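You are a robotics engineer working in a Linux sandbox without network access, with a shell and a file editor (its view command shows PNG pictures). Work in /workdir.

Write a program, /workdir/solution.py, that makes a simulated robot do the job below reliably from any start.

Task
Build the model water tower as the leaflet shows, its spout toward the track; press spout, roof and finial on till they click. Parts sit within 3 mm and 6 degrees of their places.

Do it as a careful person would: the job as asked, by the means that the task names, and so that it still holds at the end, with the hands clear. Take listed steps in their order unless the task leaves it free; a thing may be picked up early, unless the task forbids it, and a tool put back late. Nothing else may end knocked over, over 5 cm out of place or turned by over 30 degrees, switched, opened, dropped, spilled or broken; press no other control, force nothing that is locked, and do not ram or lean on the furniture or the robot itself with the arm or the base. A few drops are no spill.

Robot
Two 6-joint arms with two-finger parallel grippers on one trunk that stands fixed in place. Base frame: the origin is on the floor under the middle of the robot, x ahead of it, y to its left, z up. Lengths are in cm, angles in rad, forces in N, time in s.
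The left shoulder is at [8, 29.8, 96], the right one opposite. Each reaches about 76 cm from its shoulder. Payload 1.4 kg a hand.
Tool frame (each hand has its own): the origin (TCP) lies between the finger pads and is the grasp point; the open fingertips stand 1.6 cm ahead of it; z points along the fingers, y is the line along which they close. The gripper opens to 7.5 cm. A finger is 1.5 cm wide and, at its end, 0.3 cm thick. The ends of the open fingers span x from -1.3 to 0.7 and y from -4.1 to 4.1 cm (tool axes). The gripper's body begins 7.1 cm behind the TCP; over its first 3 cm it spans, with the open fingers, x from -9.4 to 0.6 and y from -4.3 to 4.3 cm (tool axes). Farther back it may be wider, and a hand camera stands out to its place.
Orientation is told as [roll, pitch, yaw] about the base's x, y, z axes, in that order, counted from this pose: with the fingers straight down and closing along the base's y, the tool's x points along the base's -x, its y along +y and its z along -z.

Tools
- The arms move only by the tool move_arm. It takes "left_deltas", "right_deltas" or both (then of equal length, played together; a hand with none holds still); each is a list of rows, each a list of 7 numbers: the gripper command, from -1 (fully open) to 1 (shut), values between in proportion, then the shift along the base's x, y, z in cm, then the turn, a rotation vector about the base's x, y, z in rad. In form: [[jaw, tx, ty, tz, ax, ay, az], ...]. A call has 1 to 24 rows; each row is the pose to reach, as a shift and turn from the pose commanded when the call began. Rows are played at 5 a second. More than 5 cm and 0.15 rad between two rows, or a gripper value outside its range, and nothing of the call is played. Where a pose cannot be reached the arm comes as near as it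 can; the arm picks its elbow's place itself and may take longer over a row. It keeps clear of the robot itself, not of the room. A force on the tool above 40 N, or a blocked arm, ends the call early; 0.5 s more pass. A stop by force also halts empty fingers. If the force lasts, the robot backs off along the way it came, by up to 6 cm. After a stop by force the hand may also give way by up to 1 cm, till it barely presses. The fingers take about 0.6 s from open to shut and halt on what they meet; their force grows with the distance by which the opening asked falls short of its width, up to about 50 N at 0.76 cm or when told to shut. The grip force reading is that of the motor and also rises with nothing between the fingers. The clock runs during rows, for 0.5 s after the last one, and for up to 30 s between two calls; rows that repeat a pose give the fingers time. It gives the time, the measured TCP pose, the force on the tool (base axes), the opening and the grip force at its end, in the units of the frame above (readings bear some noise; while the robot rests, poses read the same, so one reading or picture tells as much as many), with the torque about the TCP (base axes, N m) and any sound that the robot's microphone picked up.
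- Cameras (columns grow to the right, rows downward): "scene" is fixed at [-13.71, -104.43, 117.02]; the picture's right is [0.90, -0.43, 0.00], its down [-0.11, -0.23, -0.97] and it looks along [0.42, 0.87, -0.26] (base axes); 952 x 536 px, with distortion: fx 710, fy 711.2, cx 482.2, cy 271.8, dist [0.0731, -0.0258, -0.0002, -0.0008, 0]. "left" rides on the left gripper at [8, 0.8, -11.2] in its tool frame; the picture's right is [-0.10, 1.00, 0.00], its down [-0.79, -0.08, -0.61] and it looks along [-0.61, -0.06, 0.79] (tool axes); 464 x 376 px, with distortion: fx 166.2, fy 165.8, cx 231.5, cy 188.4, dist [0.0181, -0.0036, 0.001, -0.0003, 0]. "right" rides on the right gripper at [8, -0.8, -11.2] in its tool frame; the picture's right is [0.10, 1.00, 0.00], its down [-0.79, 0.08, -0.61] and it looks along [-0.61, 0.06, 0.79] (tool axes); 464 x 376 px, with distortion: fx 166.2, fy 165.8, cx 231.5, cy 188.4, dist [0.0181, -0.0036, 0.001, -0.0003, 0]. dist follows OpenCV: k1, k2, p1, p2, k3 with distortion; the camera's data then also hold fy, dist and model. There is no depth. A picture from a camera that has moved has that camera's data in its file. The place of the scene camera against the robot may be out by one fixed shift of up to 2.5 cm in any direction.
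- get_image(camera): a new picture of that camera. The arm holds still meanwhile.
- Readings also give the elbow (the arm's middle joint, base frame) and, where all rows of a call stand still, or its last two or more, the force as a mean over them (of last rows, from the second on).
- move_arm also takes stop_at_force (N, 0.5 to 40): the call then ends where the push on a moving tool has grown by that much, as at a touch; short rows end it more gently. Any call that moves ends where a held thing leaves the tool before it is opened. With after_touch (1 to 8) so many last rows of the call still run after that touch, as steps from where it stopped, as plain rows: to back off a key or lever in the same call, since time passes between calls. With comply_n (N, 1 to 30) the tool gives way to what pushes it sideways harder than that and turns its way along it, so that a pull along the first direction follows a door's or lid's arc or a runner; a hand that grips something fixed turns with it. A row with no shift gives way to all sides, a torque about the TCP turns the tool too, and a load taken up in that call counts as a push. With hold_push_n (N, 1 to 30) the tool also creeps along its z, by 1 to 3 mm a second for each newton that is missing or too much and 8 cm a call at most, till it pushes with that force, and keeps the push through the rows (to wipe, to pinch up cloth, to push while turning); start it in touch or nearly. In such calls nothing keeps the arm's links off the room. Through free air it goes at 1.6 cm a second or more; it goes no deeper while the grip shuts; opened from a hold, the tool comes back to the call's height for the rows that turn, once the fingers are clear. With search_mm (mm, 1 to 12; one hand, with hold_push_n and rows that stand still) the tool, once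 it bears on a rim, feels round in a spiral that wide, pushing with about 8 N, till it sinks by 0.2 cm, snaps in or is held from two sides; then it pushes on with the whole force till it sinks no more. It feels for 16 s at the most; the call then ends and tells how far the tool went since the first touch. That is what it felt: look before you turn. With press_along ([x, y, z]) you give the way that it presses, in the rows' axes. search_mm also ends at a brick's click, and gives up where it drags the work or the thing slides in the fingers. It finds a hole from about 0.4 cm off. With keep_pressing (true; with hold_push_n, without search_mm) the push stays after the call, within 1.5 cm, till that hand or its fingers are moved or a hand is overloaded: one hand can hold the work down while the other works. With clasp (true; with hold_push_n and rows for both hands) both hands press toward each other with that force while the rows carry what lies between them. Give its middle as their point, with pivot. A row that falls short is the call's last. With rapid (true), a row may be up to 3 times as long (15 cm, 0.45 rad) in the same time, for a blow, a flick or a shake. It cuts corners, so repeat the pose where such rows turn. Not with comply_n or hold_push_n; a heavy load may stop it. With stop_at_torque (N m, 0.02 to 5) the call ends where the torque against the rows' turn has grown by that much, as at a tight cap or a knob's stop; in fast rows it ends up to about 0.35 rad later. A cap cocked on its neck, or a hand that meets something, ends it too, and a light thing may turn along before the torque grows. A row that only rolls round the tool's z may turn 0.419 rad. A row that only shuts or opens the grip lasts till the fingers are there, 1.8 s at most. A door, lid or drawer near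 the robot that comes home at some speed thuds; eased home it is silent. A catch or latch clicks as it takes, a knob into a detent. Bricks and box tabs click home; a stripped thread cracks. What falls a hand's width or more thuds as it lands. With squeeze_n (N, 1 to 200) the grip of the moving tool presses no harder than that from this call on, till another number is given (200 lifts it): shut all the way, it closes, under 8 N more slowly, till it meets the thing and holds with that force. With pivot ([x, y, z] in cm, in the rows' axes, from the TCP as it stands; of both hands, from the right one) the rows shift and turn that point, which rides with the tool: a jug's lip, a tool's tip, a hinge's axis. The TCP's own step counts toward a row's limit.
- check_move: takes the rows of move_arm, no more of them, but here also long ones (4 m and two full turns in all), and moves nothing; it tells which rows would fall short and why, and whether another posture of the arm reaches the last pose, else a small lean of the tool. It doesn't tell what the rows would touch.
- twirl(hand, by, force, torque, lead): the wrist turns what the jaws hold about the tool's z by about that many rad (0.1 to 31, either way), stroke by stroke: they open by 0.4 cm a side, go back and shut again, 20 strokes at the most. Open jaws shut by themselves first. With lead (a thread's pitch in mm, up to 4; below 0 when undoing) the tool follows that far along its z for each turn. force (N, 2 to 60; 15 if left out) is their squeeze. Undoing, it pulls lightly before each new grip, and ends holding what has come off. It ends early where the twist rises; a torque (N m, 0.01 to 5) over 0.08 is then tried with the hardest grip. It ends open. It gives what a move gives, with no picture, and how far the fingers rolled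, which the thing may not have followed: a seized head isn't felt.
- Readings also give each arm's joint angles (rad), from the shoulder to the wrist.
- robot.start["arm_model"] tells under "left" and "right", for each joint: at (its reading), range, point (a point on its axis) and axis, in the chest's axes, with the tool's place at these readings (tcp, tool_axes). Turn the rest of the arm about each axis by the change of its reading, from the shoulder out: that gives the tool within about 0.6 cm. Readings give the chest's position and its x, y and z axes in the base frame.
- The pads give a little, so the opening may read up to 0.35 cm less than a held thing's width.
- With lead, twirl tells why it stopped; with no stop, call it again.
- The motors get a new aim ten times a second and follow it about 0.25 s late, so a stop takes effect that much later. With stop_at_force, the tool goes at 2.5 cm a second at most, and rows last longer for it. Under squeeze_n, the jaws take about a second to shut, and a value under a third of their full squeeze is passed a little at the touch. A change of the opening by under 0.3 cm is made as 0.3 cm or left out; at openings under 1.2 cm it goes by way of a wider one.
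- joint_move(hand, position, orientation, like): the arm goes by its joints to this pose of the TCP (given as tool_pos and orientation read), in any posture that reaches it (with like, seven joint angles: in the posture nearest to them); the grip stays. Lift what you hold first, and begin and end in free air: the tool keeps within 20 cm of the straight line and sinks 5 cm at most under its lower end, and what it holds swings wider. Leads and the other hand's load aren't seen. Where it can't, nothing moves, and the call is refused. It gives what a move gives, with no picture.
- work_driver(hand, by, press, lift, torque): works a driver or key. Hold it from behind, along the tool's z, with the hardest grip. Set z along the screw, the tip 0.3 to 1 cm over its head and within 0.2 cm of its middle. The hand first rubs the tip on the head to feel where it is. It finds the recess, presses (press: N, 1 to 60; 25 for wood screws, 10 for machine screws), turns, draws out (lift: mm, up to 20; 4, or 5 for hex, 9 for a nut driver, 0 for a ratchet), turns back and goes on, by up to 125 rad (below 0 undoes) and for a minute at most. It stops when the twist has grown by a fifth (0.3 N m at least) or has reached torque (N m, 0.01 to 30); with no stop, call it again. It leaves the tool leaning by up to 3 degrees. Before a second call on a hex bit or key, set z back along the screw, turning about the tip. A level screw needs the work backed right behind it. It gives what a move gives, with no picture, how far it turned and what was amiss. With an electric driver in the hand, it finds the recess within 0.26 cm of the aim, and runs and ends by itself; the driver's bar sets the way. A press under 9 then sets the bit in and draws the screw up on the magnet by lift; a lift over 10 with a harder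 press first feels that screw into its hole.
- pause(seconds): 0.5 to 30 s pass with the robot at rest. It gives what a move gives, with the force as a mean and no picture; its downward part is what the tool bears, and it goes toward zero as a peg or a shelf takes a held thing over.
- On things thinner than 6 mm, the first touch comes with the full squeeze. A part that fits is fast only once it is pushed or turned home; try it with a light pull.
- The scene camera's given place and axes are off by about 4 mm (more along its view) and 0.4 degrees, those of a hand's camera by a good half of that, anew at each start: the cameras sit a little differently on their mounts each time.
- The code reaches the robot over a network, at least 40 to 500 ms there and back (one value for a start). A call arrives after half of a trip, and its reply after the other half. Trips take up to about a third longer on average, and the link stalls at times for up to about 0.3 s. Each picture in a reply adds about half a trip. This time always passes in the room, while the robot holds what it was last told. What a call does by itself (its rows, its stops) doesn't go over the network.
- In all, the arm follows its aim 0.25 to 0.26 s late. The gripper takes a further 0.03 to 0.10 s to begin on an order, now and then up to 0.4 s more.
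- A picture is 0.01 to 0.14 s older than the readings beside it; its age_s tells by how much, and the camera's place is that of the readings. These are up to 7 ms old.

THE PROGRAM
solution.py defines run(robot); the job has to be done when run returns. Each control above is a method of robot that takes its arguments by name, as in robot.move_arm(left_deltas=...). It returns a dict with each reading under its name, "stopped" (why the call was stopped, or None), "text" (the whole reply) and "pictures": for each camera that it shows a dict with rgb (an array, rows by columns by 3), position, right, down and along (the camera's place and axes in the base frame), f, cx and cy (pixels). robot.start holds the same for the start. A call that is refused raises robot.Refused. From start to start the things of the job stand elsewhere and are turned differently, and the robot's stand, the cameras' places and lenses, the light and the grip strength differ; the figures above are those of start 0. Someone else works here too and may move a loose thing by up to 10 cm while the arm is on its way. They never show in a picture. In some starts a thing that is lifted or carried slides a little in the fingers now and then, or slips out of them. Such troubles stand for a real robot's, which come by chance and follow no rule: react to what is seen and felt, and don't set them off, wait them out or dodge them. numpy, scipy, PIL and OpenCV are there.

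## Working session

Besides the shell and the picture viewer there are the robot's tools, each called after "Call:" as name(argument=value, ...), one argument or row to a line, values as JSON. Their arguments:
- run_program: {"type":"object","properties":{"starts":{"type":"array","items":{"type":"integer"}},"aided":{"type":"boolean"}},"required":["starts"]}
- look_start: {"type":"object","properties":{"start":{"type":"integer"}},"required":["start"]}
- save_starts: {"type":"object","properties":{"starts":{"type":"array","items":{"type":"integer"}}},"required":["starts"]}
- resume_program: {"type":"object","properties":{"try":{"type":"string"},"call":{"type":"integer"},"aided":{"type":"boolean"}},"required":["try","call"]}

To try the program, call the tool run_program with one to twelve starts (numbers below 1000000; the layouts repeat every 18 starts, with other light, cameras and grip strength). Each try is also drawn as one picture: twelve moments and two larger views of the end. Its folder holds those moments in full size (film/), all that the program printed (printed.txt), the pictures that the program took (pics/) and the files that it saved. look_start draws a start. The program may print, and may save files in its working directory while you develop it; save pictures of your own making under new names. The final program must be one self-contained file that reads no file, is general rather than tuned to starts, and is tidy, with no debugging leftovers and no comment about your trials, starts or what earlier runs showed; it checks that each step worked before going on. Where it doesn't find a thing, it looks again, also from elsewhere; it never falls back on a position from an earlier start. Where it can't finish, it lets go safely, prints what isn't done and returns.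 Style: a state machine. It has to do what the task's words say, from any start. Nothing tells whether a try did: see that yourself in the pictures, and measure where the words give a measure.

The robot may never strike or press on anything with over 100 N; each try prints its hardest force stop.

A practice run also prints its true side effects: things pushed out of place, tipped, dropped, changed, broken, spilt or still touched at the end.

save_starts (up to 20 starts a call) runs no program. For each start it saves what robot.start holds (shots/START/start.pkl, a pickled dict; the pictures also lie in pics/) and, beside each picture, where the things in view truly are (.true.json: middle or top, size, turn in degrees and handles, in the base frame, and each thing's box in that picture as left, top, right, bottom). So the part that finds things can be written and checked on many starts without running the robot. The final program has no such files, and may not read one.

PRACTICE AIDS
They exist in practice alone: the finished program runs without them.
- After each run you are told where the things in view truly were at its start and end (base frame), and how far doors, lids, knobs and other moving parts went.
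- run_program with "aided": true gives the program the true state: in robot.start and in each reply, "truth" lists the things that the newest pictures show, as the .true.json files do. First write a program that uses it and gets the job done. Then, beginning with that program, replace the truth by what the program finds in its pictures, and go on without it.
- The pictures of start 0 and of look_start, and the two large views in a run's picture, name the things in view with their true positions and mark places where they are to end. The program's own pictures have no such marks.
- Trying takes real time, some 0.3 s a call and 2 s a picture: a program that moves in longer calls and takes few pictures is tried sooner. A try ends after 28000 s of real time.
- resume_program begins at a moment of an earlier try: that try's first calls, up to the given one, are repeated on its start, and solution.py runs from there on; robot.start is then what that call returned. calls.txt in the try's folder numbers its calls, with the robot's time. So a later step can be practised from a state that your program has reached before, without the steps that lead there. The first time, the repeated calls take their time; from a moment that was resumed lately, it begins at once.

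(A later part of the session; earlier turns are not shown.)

```bash
cd /workdir && wc -l src/*.py dev/*.py && cat src/a_geom.py src/b_shape.py src/c_view.py
```

```text
   192 src/a_geom.py
   159 src/b_shape.py
   221 src/c_view.py
   187 src/d_parts.py
   280 src/e_world.py
   222 src/f_move.py
   173 src/g_grasp.py
   180 src/i_hands.py
     1 src/k_job.py
    82 dev/ba.py
    53 dev/ex.py
    80 dev/harness.py
    40 dev/mock.py
     7 dev/ov.py
    97 dev/pparts.py
    17 dev/rect.py
    13 dev/sh.py
    13 dev/sheet.py
    17 dev/t1.py
    14 dev/t10.py
    13 dev/t11.py
    34 dev/t12.py
    21 dev/t13.py
    16 dev/t14.py
    16 dev/t15.py
    12 dev/t16.py
    10 dev/t17.py
     9 dev/t18.py
    12 dev/t19.py
    14 dev/t2.py
    13 dev/t3.py
    14 dev/t4.py
    42 dev/t5.py
     8 dev/t6.py
     9 dev/t7.py
    14 dev/t8.py
    36 dev/t9.py
    16 dev/tk.py
    15 dev/vw.py
  2372 total
import math

import cv2
import numpy as np

# ----------------------------------------------------------------------------
# Rigid motions (4 x 4 matrices, cm and rad)
# ----------------------------------------------------------------------------
X, Y, Z = np.eye(3)
HAND_DOWN = np.diag([-1.0, 1.0, -1.0])


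def unit(v):
    v = np.asarray(v, float)
    return v / np.maximum(np.linalg.norm(v, axis=-1, keepdims=True), 1e-12)


def norm(v):
    return float(np.linalg.norm(v))


def wrap(a):
    return (a + np.pi) % (2 * np.pi) - np.pi


def rot(v):
    return cv2.Rodrigues(np.asarray(v, float))[0]


def rotvec(R):
    w = 0.5 * np.array([R[2, 1] - R[1, 2], R[0, 2] - R[2, 0], R[1, 0] - R[0, 1]])
    s, c = norm(w), 0.5 * (R[0, 0] + R[1, 1] + R[2, 2] - 1)
    if s > 1e-4:
        return w * (math.atan2(s, c) / s)
    return w if c > 0 else cv2.Rodrigues(np.array(R))[0].ravel()


def pose(R=None, p=(0, 0, 0)):
    T = np.eye(4)
    if R is not None:
        T[:3, :3] = R
    T[:3, 3] = p
    return T


def inv(T):
    return pose(T[:3, :3].T, -T[:3, :3].T @ T[:3, 3])


def apply(T, pts):
    return np.asarray(pts, float) @ T[:3, :3].T + T[:3, 3]


def shifted(T, d):
    return pose(T[:3, :3], T[:3, 3] + d)


def nudged(T, d):
    """T shifted by d[:3] and turned about its own origin by d[3:], both in the parent's axes."""
    return pose(rot(d[3:6]) @ T[:3, :3], T[:3, 3] + d[:3])


def gap(A, B):
    """The nudge that takes A to B."""
    return np.r_[B[:3, 3] - A[:3, 3], rotvec(B[:3, :3] @ A[:3, :3].T)]


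def carry(r):
    """The matrix that turns a nudge about some point into the same nudge about that point plus r."""
    A = np.eye(6)
    A[:3, 3:] = [[0, r[2], -r[1]], [-r[2], 0, r[0]], [r[1], -r[0], 0]]
    return A


def turned(R):
    """The matrix that carries a nudge from the axes R into their parent's."""
    return np.kron(np.eye(2), R)


def spread(shift, turn):
    """The covariance of a nudge with these standard deviations (one number, or one for each axis)."""
    return np.diag(np.r_[np.broadcast_to(shift, 3), np.broadcast_to(turn, 3)] ** 2.0)


def between(A, B, s):
    return nudged(A, s * gap(A, B))


def yaw_of(T):
    return math.atan2(T[1, 0], T[0, 0])


def angle(a, b):
    return math.acos(float(np.clip(unit(a) @ unit(b), -1, 1)))


def turn_onto(a, b):
    """The shortest rotation that takes direction a to direction b."""
    axis = np.cross(unit(a), unit(b))
    if norm(axis) < 1e-9:
        axis = np.cross(a, X if abs(unit(a)[0]) < 0.9 else Y)
    return rot(unit(axis) * angle(a, b))


def tool_axes(closing, fingers):
    y, z = unit(closing), unit(fingers)
    return np.column_stack([np.cross(y, z), y, z])


def from_rpy(rpy):
    return rot(Z * rpy[2]) @ rot(Y * rpy[1]) @ rot(X * rpy[0]) @ HAND_DOWN


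def to_rpy(R):
    M = R @ HAND_DOWN
    return [math.atan2(M[2, 1], M[2, 2]), -math.asin(float(np.clip(M[2, 0], -1, 1))),
            math.atan2(M[1, 0], M[0, 0])]


# ----------------------------------------------------------------------------
# Arm kinematics: base turn, three parallel pitch joints, wrist yaw, wrist roll
# ----------------------------------------------------------------------------
REAL_JOINTS = [0, 1, 3, 4, 5, 6]


class Kinematics:
    def __init__(self, model, chest):
        self.at = np.array(model["at"])[REAL_JOINTS]
        self.limits = np.array(model["range"])[REAL_JOINTS]
        self.points = apply(chest, np.array(model["point"])[REAL_JOINTS])
        self.axes = unit(np.array(model["axis"])[REAL_JOINTS] @ chest[:3, :3].T)
        u, _, vt = np.linalg.svd(np.array(model["tool_axes"]).T)
        self.tool = chest @ pose(u @ vt, model["tcp"])
        p, a = self.points, self.axes
        wrist = p[5] + a[5] * ((p[4] - p[5]) @ a[5])
        self.wrist_in_tool = apply(inv(self.tool), wrist)
        out = unit(np.cross(a[1], Z))
        self.azimuth = math.atan2(out[1], out[0])
        flat = [np.array([(v - p[0]) @ out, v[2]]) for v in (p[1], p[2], p[3], wrist)]
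        self.shoulder = flat[0]
        self.lengths = [norm(flat[i + 1] - flat[i]) for i in range(3)]
        self.slopes = [math.atan2(*(flat[i + 1] - flat[i])[::-1]) for i in range(3)]
        self.turn_sense = np.sign(a[0, 2])
        hand = unit(wrist - p[3])
        self.yaw_sense = np.sign(a[4] @ np.cross(hand, a[1]))
        along = a[5] * np.sign(a[5] @ self.tool[:3, 2])
        self.roll_sense = np.sign(a[5] @ along)
        self.yaw_at = math.asin(along @ a[1])
        across = self.tool[:3, :3].T @ np.cross(hand, a[1])
        self.roll_at = math.atan2(across[1], across[0])

    def chain(self, q):
        """The joints' points and axes, and the tool's pose, at the joint angles q."""
        T = np.eye(4)
        points, axes = np.zeros((6, 3)), np.zeros((6, 3))
        for i in range(6):
            points[i], axes[i] = apply(T, self.points[i]), T[:3, :3] @ self.axes[i]
            R = rot(self.axes[i] * (q[i] - self.at[i]))
            T = T @ pose(R, self.points[i] - R @ self.points[i])
        return points, axes, T @ self.tool

    def forward(self, q):
        return self.chain(q)[2]

    def inverse(self, T):
        """The joint angles for the tool pose (or poses) T with the elbow up; NaN beyond reach."""
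        R = T[..., :3, :3]
        w, along = R @ self.wrist_in_tool + T[..., :3, 3], R[..., 2]
        dx, dy = w[..., 0] - self.points[0, 0], w[..., 1] - self.points[0, 1]
        azimuth = np.arctan2(dy, dx)
        ca, sa = np.cos(azimuth), np.sin(azimuth)
        slope = np.arctan2(along[..., 2], along[..., 0] * ca + along[..., 1] * sa)
        slope = slope - 2 * np.pi * (slope > np.pi / 2)
        cs, ss = np.cos(slope), np.sin(slope)
        a, b, c = self.lengths
        r, h = np.hypot(dx, dy) - c * cs - self.shoulder[0], w[..., 2] - c * ss - self.shoulder[1]
        d = np.hypot(r, h)
        d = np.where((abs(a - b) + 5 < d) & (d < a + b), d, np.nan)
        upper = np.arctan2(h, r) + np.arccos((a * a + d * d - b * b) / (2 * a * d))
        fore = upper - np.arccos((d * d - a * a - b * b) / (2 * a * b))
        pitch = [self.slopes[0] - upper, self.slopes[1] - fore, self.slopes[2] - slope]
        across = np.einsum("...i,...ij->...j", np.stack([-ss * ca, -ss * sa, cs], -1), R)
        yaw = np.arcsin(np.clip(along[..., 1] * ca - along[..., 0] * sa, -1, 1))
        roll = np.arctan2(across[..., 1], across[..., 0])
        return wrap(self.at + np.stack([self.turn_sense * (azimuth - self.azimuth), pitch[0], pitch[1] - pitch[0],
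                                        pitch[2] - pitch[1], self.yaw_sense * (yaw - self.yaw_at),
                                        -self.roll_sense * (roll - self.roll_at)], -1))

    def slack(self, q):
        """How far (rad) the joints keep from their limits and from a stretched elbow or a folded wrist."""
        room = np.minimum(q - self.limits[:, 0], self.limits[:, 1] - q)
        return np.nan_to_num((room - [0, 0, 0.25, 0, 0.2, 0]).min(-1), nan=-1.0)
from a_geom import *
from scipy.spatial import ConvexHull

# ----------------------------------------------------------------------------
# Shapes: unions of convex solids, with the edges that a camera can see
# ----------------------------------------------------------------------------
SIDES = 16


def ring(r, z, n=SIDES):
    a = np.arange(n) * 2 * np.pi / n
    return np.column_stack([r * np.cos(a), r * np.sin(a), np.full(n, float(z))])


def corners(lo, hi):
    return np.array([[x, y, z] for x in (lo[0], hi[0]) for y in (lo[1], hi[1]) for z in (lo[2], hi[2])], float)


class Shape:
    def __init__(self, step):
        self.step = step
        self.faces, self.colours, self.hulls, self.flanks = [], [], [], []
        self.points, self.tangents, self.weights = [np.zeros((0, 3))], [np.zeros((0, 3))], [np.zeros(0)]

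    def line(self, a, b, weight=1.0):
        n = max(1, round(norm(b - a) / self.step))
        margin = min(0.1, 0.12 / norm(b - a))
        s = margin + (1 - 2 * margin) * (np.arange(n) + 0.5) / n
        self.points.append(a + np.outer(s, b - a))
        self.tangents.append(np.tile(unit(b - a), (n, 1)))
        self.weights.append(np.full(n, weight))

    def circle(self, r, z, T, weight=1.0):
        p = ring(r, z, max(8, round(2 * np.pi * r / self.step)))
        self.points.append(apply(T, p))
        self.tangents.append(unit(np.cross(Z, p)) @ T[:3, :3].T)
        self.weights.append(np.full(len(p), weight))

    def solid(self, vertices, colour, weight=1.0):
        hull = ConvexHull(vertices)
        planes = hull.equations
        self.faces.append(planes[np.unique(planes.round(3) + 0.0, axis=0, return_index=True)[1]])
        self.colours.append(colour)
        self.hulls.append(np.asarray(vertices, float)[hull.vertices])
        for i, others in enumerate(hull.neighbors if weight else []):
            for j in others[others > i]:
                if planes[i, :3] @ planes[j, :3] < 0.95:
                    self.line(*hull.points[np.intersect1d(hull.simplices[i], hull.simplices[j])], weight)
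        return self

    def box(self, x, y, z, colour, weight=1.0):
        """A box; each span is a pair, or a width about zero."""
        spans = [s if np.ndim(s) else (-s / 2, s / 2) for s in (x, y, z)]
        return self.solid(corners(*zip(*spans)), colour, weight)

    def lathe(self, profile, colour, T=np.eye(4), weight=1.0, rims=True):
        """A convex body of revolution about T's z axis from (radius, height) pairs."""
        self.solid(apply(T, np.vstack([ring(r, z) for r, z in profile])), colour, 0)
        if weight:
            self.flanks += [(T, a, b, weight) for a, b in zip(profile, profile[1:])]
            for r, z in profile:
                if rims and r > 0.15:
                    self.circle(r, z, T, weight)
        return self

    def rod(self, a, b, r, colour, weight=1.0):
        a, b = np.array(a, float), np.array(b, float)
        return self.lathe([(r, 0), (r, norm(b - a))], colour, pose(turn_onto(Z, b - a), a), weight, False)

    def patch(self, outline, colour, weight=1.0):
        """A level area of another colour: a print, or the dark mouth of a pocket."""
        outline = np.array(outline, float)
        self.solid(np.vstack([outline + 0.004 * Z, outline - 0.02 * Z]), colour, 0)
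        for a, b in zip(outline, np.roll(outline, 1, axis=0)):
            self.line(a, b, weight)
        return self

    def pocket(self, x, y, z, wide, long, colour, weight=1.0):
        return self.patch([[x + i * wide / 2, y + j * long / 2, z] for i, j in ((-1, -1), (1, -1), (1, 1), (-1, 1))],
                          colour, weight)

    def bore(self, x, y, z, r, colour, weight=1.0):
        T = pose(None, [x, y, z])
        self.solid(apply(T, np.vstack([ring(r, -0.004), ring(r, 0.004)])), colour, 0)
        self.circle(r, 0, T, weight)
        return self

    def done(self):
        self.points, self.tangents = np.vstack(self.points), np.vstack(self.tangents)
        self.weights = np.concatenate(self.weights)
        self.planes = np.vstack(self.faces)
        self.owner = np.repeat(np.arange(len(self.faces)), [len(f) for f in self.faces])
        self.first = np.searchsorted(self.owner, np.arange(len(self.faces)))
        self.colours = np.array(self.colours, float)
        self.vertices = np.vstack(self.hulls)
        self.low, self.high = self.vertices.min(0), self.vertices.max(0)
        self.centre = (self.low + self.high) / 2
        self.radius = float(np.linalg.norm(self.vertices - self.centre, axis=1).max())
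        return self

    def skin(self, spacing):
        """Points spread over the surface about that far apart, the corners among them."""
        points = [self.vertices]
        for vertices in self.hulls:
            for a, b, c in vertices[ConvexHull(vertices).simplices]:
                n = math.ceil(2 * max(norm(b - a), norm(c - a), norm(c - b)) / spacing)
                i, j = np.nonzero(np.add.outer(np.arange(n + 1), np.arange(n + 1)) <= n)
                points.append(a + np.outer(i / n, b - a) + np.outer(j / n, c - a))
        points = np.vstack(points)
        points = points[self.distance(np.eye(4), points) > -0.03]
        return points[np.unique(np.floor(points / spacing), axis=0, return_index=True)[1]]

    def outline(self, eye):
        """Edge points, their tangents and weights, with the flanks of round solids as seen from eye."""
        points, tangents, weights = [self.points], [self.tangents], [self.weights]
        for T, (r0, z0), (r1, z1), weight in self.flanks:
            e = (eye - T[:3, 3]) @ T[:3, :3]
            c = (r0 + (r1 - r0) * (e[2] - z0) / (z1 - z0)) / max(math.hypot(e[0], e[1]), 1e-6)
            if abs(c) < 0.97:
                n = max(1, round(math.hypot(z1 - z0, r1 - r0) / self.step))
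                for side in (-1, 1):
                    phi = math.atan2(e[1], e[0]) + side * math.acos(c)
                    a, b = (apply(T, [r * math.cos(phi), r * math.sin(phi), z]) for r, z in ((r0, z0), (r1, z1)))
                    points.append(a + np.outer((np.arange(n) + 0.5) / n, b - a))
                    tangents.append(np.tile(unit(b - a), (n, 1)))
                    weights.append(np.full(n, weight))
        return np.vstack(points), np.vstack(tangents), np.concatenate(weights)

    def cast(self, T, eye, rays, grow=0.0):
        """Where unit rays from eye first meet the shape at the pose T: distance, colour and normal."""
        depth, colour, normal = np.full(len(rays), np.inf), np.zeros((len(rays), 3)), np.zeros((len(rays), 3))
        to = apply(T, self.centre) - eye
        ahead, reach = rays @ to, self.radius + 2 * grow
        near = np.flatnonzero((to @ to - ahead ** 2 < reach ** 2) & (ahead > -reach))
        if len(near):
            normals = self.planes[:, :3] @ T[:3, :3].T
            height = normals @ (eye - T[:3, 3]) + self.planes[:, 3] - grow
            slope = (normals @ rays[near].T).astype(np.float32)
            slope[np.abs(slope) < 1e-7] = 1e-7
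            t = -height[:, None].astype(np.float32) / slope
            enter = np.where(slope < 0, t, -np.inf)
            t_in = np.maximum.reduceat(enter, self.first)
            t_out = np.minimum.reduceat(np.where(slope > 0, t, np.inf), self.first)
            t_in[(t_in > t_out) | (t_in < 0)] = np.inf
            which = t_in.argmin(0)
            depth[near], colour[near] = t_in.min(0), self.colours[which]
            normal[near] = normals[np.where(self.owner[:, None] == which, enter, -np.inf).argmax(0)]
        return depth, colour, normal

    def distance(self, T, points):
        """A lower bound of each point's distance from the shape at the pose T; below zero inside."""
        local = (points - T[:3, 3]) @ T[:3, :3]
        d = np.linalg.norm(np.maximum(np.maximum(self.low - local, local - self.high), 0), axis=1)
        near = np.flatnonzero(d < 2 + 0.3 * self.radius)
        if len(near):
            height = self.planes[:, :3] @ local[near].T + self.planes[:, 3:]
            inner = np.maximum.reduceat(height, self.first).min(0)
            d[near] = np.where(d[near] > 0, np.maximum(d[near], inner), inner)
        return d
from b_shape import *

# ----------------------------------------------------------------------------
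# Pictures, and the fit of a shape's edges to them
# ----------------------------------------------------------------------------
TABLE_Z = 72.0
TABLE_GREY = np.array([150.0, 150.0, 150.0])


def lookup(image, uv, how=cv2.INTER_LINEAR):
    flat = uv.reshape(-1, 2).astype(np.float32)
    grid = np.pad(flat, ((0, -len(flat) % 256 or 256), (0, 0))).reshape(-1, 256, 2)
    out = cv2.remap(image, grid, None, how, borderMode=cv2.BORDER_REPLICATE)
    return out.reshape((-1,) + image.shape[2:])[:len(flat)].reshape(uv.shape[:-1] + image.shape[2:])


class View:
    """One picture with its lens. T is the camera's pose; its axes are right, down and along."""

    def __init__(self, picture):
        self.rgb = np.asarray(picture["rgb"], np.float32)[..., :3]
        self.size = np.array(self.rgb.shape[1::-1])
        self.focal = np.array([picture["f"], picture.get("fy", picture["f"])], float)
        self.middle = np.array([picture["cx"], picture["cy"]], float) - 0.45
        self.dist = np.array(picture.get("dist", np.zeros(5)), float)
        u, _, vt = np.linalg.svd(np.column_stack([picture[k] for k in ("right", "down", "along")]))
        self.T = pose(u @ vt, picture["position"])
        self.smooth = cv2.GaussianBlur(self.rgb, (0, 0), 0.5)
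        self.du = cv2.Scharr(self.smooth, -1, 1, 0) / 32
        self.dv = cv2.Scharr(self.smooth, -1, 0, 1) / 32
        self.grain = max(0.35, 1.1 * float(np.median(np.abs(self.du.mean(2)))))

    def bend(self, xy):
        k1, k2, p1, p2, k3 = self.dist
        x, y = xy[..., 0], xy[..., 1]
        r2 = np.minimum(x * x + y * y, 5.0)
        k = 1 + r2 * (k1 + r2 * (k2 + r2 * k3))
        return np.stack([x * k + 2 * p1 * x * y + p2 * (r2 + 2 * x * x),
                         y * k + 2 * p2 * x * y + p1 * (r2 + 2 * y * y)], -1)

    def project(self, points):
        c = (points - self.T[:3, 3]) @ self.T[:3, :3]
        depth = np.maximum(c[..., 2:], 0.05)
        return self.bend(np.clip(c[..., :2] / depth, -9, 9)) * self.focal + self.middle

    def rays(self, uv):
        goal = (np.asarray(uv, float) - self.middle) / self.focal
        xy = goal.copy()
        for _ in range(4):
            xy += goal - self.bend(xy)
        return unit(np.concatenate([xy, np.ones(xy.shape[:-1] + (1,))], -1)) @ self.T[:3, :3].T

    def on_level(self, uv, z):
        rays = self.rays(uv)
        return self.T[:3, 3] + rays * ((z - self.T[2, 3]) / np.minimum(rays[..., 2:], -1e-3))

    def inside(self, uv, border=3):
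        return ((uv > border) & (uv < self.size - 1 - border)).all(-1)

    def pixel_rates(self, points, normals):
        """How many pixels each point's picture moves along its 2-D normal for a shift of 1 cm."""
        uv = self.project(points)
        return np.stack([((self.project(points + 0.01 * a) - uv) * normals).sum(-1) for a in (X, Y, Z)], -1) / 0.01


def cast_scene(scene, eye, rays):
    """The first hit of each ray among (shape, pose) pairs, the table or the walls."""
    down = rays[:, 2] < -0.25
    depth = np.where(down, (TABLE_Z - 0.6 - eye[2]) / np.minimum(rays[:, 2], -0.25), 500.0)
    colour = np.where(down[:, None], TABLE_GREY, np.nan)
    normal = np.tile(Z, (len(rays), 1))
    for shape, T in scene:
        d, c, n = shape.cast(T, eye, rays)
        first = d < depth
        depth[first], colour[first], normal[first] = d[first], c[first], n[first]
    return depth, colour, normal


def shaded(colour, normal):
    return colour * (0.62 + 0.38 * np.maximum(normal[:, 2:], -0.4))


class Edges:
    """The edges of a shape that a view should show, with the step in colour expected across each."""

    def __init__(self, view, shape, T, scene=(), blockers=()):
        eye = view.T[:3, 3]
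        local, tangents, weights = shape.outline(apply(inv(T), eye))
        points = apply(T, local)
        uv = view.project(points)
        along = (view.project(points + 0.02 * tangents @ T[:3, :3].T) - uv) / 0.02
        reach = np.linalg.norm(points - eye, axis=1)
        spacing = np.linalg.norm(along, axis=1)
        keep = view.inside(uv) & (spacing > 0.2 * view.focal[0] / reach) & (reach > 2.5)
        rays = unit(points - eye)
        slack = 0.06 + 0.004 * reach
        keep[keep] = shape.cast(T, eye, rays[keep])[0] > (reach - slack)[keep]
        self.possible = float((weights * np.minimum(1, spacing * shape.step / 2.5))[keep].sum())
        for other, at in scene:
            keep[keep] = other.cast(at, eye, rays[keep])[0] > (reach - slack - 0.1)[keep]
        for other, at, grow in blockers:
            keep[keep] = other.cast(at, eye, rays[keep], grow)[0] > (reach - slack - 1.6 * grow)[keep]
        normals = unit(along[keep] @ [[0, 1], [-1, 0]])
        everything = [(shape, T)] + list(scene) + [b[:2] for b in blockers]
        sides = np.vstack([uv[keep] + 0.7 * normals, uv[keep] - 0.7 * normals])
        depth, colour, facing = cast_scene(everything, eye, view.rays(sides))
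        n = len(normals)
        lit = shaded(colour, facing)
        step, level = lit[:n] - lit[n:], (lit[:n] + lit[n:]).mean(1) / 2
        same = (colour[:n] == colour[n:]).all(1)
        crease = (facing[:n] * facing[n:]).sum(1) < 0.8
        real = ~same | crease | (np.abs(depth[:n] - depth[n:]) > 1.0)
        strength = np.nan_to_num(np.linalg.norm(step, axis=1) / (1.73 * level))
        self.sure = np.clip((strength - 0.2) / 0.25, 0, 1)[real] * np.where(same, 0.8, 1.0)[real]
        self.step = unit(np.nan_to_num(step))[real]
        hue = np.nan_to_num(unit(colour[:n]) - unit(colour[n:]))[real]
        self.hue = unit(hue) * np.clip(np.linalg.norm(hue, axis=1, keepdims=True) / 0.12 - 0.3, 0, 1)
        self.local, self.uv, self.normals = local[keep][real], uv[keep][real], normals[real]
        self.weights = ((weights * np.minimum(1, spacing * shape.step / 2.5))[keep] * np.where(same, 0.4, 1.0))[real]
        self.view, self.shape = view, shape

    def response(self, uv):
        """How much the picture looks like each edge at the pixels uv (edge by candidate by 2), in grey levels."""
        view, n = self.view, self.normals[:, None]
        du, dv = lookup(view.du, uv, cv2.INTER_CUBIC), lookup(view.dv, uv, cv2.INTER_CUBIC)
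        across = du * n[..., :1] + dv * n[..., 1:]
        askew = np.linalg.norm(dv * n[..., :1] - du * n[..., 1:], axis=-1)
        size = np.linalg.norm(across, axis=-1)
        signed = (across * self.step[:, None]).sum(-1)
        tone = unit(lookup(view.smooth, uv))
        tint = ((across - tone * (across * tone).sum(-1, keepdims=True)) * self.hue[:, None]).sum(-1)
        sure = self.sure[:, None]
        value = sure * np.maximum(signed, 0.15 * size) + (1 - sure) * size + 1.5 * tint
        return np.maximum(value, 0) * size ** 2 / (size ** 2 + 2 * askew ** 2 + 1e-6) / 1.73

    def profiles(self, T, span):
        """Along each edge's normal: the offsets, the response there, and the offsets' rates for a nudge of T."""
        points = apply(T, self.local)
        uv = self.view.project(points)
        offsets = np.arange(-span, span + 0.01, 0.5)
        where = uv[:, None] + offsets[:, None] * self.normals[:, None]
        response = self.response(where) * self.view.inside(where, 1)
        rates = self.view.pixel_rates(points, self.normals)
        return offsets, response, np.hstack([rates, np.cross(points - T[:3, 3], rates)])

    def peaks(self, offsets, response):
        """The response's summits: their offsets (to a fraction of a pixel) and how clear each is (0 to 1)."""
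        left, mid, right = response[:, :-2], response[:, 1:-1], response[:, 2:]
        top = (mid >= left) & (mid > right)
        fine = offsets[1:-1] + 0.25 * (left - right) / np.minimum(left + right - 2 * mid, -1e-6) * top
        clear = mid ** 2 / (mid ** 2 + (3.0 * self.view.grain + 1.0) ** 2)
        return fine, top * clear * np.sqrt(mid / (response.max(1, keepdims=True) + 1e-6)) ** 0.5


def search_pose(edges, T, cov, rng, tries=1500):
    """The pose within the spread cov whose edges agree best with the picture, by sampling and narrowing."""
    root = np.linalg.cholesky(cov + 1e-12 * np.eye(6))
    rates = edges.profiles(T, 1)[2] @ root
    spread = float(np.percentile(np.linalg.norm(rates, axis=1), 80))
    if spread < 0.7:
        return T
    offsets, response, _ = edges.profiles(T, min(30, math.ceil(3 * spread + 2)))
    clear = edges.peaks(offsets, response)[1].astype(np.float32)
    pick = rng.permutation(len(clear))[:250]
    clear, rates, weights = clear[pick], rates[pick], edges.weights[pick] / edges.weights[pick].sum()
    rows, best = np.arange(len(pick))[:, None], rng.normal(size=(tries, 6)) * 1.2
    best[0] = 0
    width = max(0.7, spread / 4)
    while True:
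        reach = int(4 * width) + 1
        kernel = np.exp(-0.5 * (np.arange(-reach, reach + 1) / (2 * width)) ** 2)
        padded = np.pad(clear, ((0, 0), (reach, reach)))
        table = np.max([k * padded[:, i:i + clear.shape[1]] for i, k in enumerate(kernel)], axis=0)
        table = np.pad(table - table.mean(1, keepdims=True), ((0, 0), (1, 1)))
        step = np.linalg.cholesky(np.linalg.inv(np.eye(6) * 2 + (rates.T * weights) @ rates * 3 / width ** 2))
        for _ in range(3):
            index = np.clip(np.rint((rates @ best.T - offsets[0]) * 2).astype(int), 0, table.shape[1] - 1)
            score = weights @ table[rows, index] - 0.004 * (best ** 2).sum(1)
            elite = best[np.argsort(-score)[:tries // 12]]
            best = np.vstack([elite] + [elite + rng.normal(size=elite.shape) @ step.T for _ in range(7)])
        if width <= 0.7:
            return nudged(T, root @ best[0])
        width = max(0.7, width / 1.8)


class Fit:
    """A shape's pose fitted to one view, starting from the pose prior with the spread cov.

    info and pull give the picture's own evidence about a nudge d of T: 0.5 d' info d - pull' d is its cost.
    match is the share of the visible edges that were found, seen the share of the edges that nothing hides.
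    """

    def __init__(self, view, shape, prior, cov, scene, blockers, rng, start=None):
        self.T, self.match, self.seen, self.count = prior if start is None else start, 0.0, 0.0, 0.0
        edges = Edges(view, shape, self.T, scene, blockers)
        if len(edges.uv) < 8:
            return
        if start is None:
            self.T = search_pose(edges, prior, cov, rng)
        hold = np.linalg.inv(cov + 1e-12 * np.eye(6))
        for widths in ((1.5, 1.0), (0.8, 0.6, 0.5, 0.5)):
            if np.abs(view.project(apply(self.T, edges.local)) - edges.uv).max() > 0.7:
                edges = Edges(view, shape, self.T, scene, blockers)
            if len(edges.uv) < 8:
                return
            offsets, response, rates = edges.profiles(self.T, 4)
            fine, clear = edges.peaks(offsets, response)
            rows, d, away = np.arange(len(fine)), np.zeros(6), gap(prior, self.T)
            for width in np.repeat(widths, 2):
                trust = clear / (1 + ((fine - (rates @ d)[:, None]) / width) ** 2 / 2) ** 2
                chosen = trust.argmax(1)
                found, w = fine[rows, chosen], trust[rows, chosen] * edges.weights / 0.4 ** 2
                self.info = (rates.T * w) @ rates
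                d = np.linalg.solve(self.info + hold, rates.T @ (w * found) - hold @ away)
            self.T, self.miss = nudged(self.T, d), found - rates @ d
        self.pull = rates.T @ (w * self.miss)
        self.edges, self.trust = edges, trust[rows, chosen]
        self.count = float(edges.weights.sum())
        self.match = float(edges.weights @ self.trust) / self.count
        self.seen = self.count / max(edges.possible, 1e-6)
        self.surprise = float(gap(prior, self.T) @ hold @ gap(prior, self.T))
```

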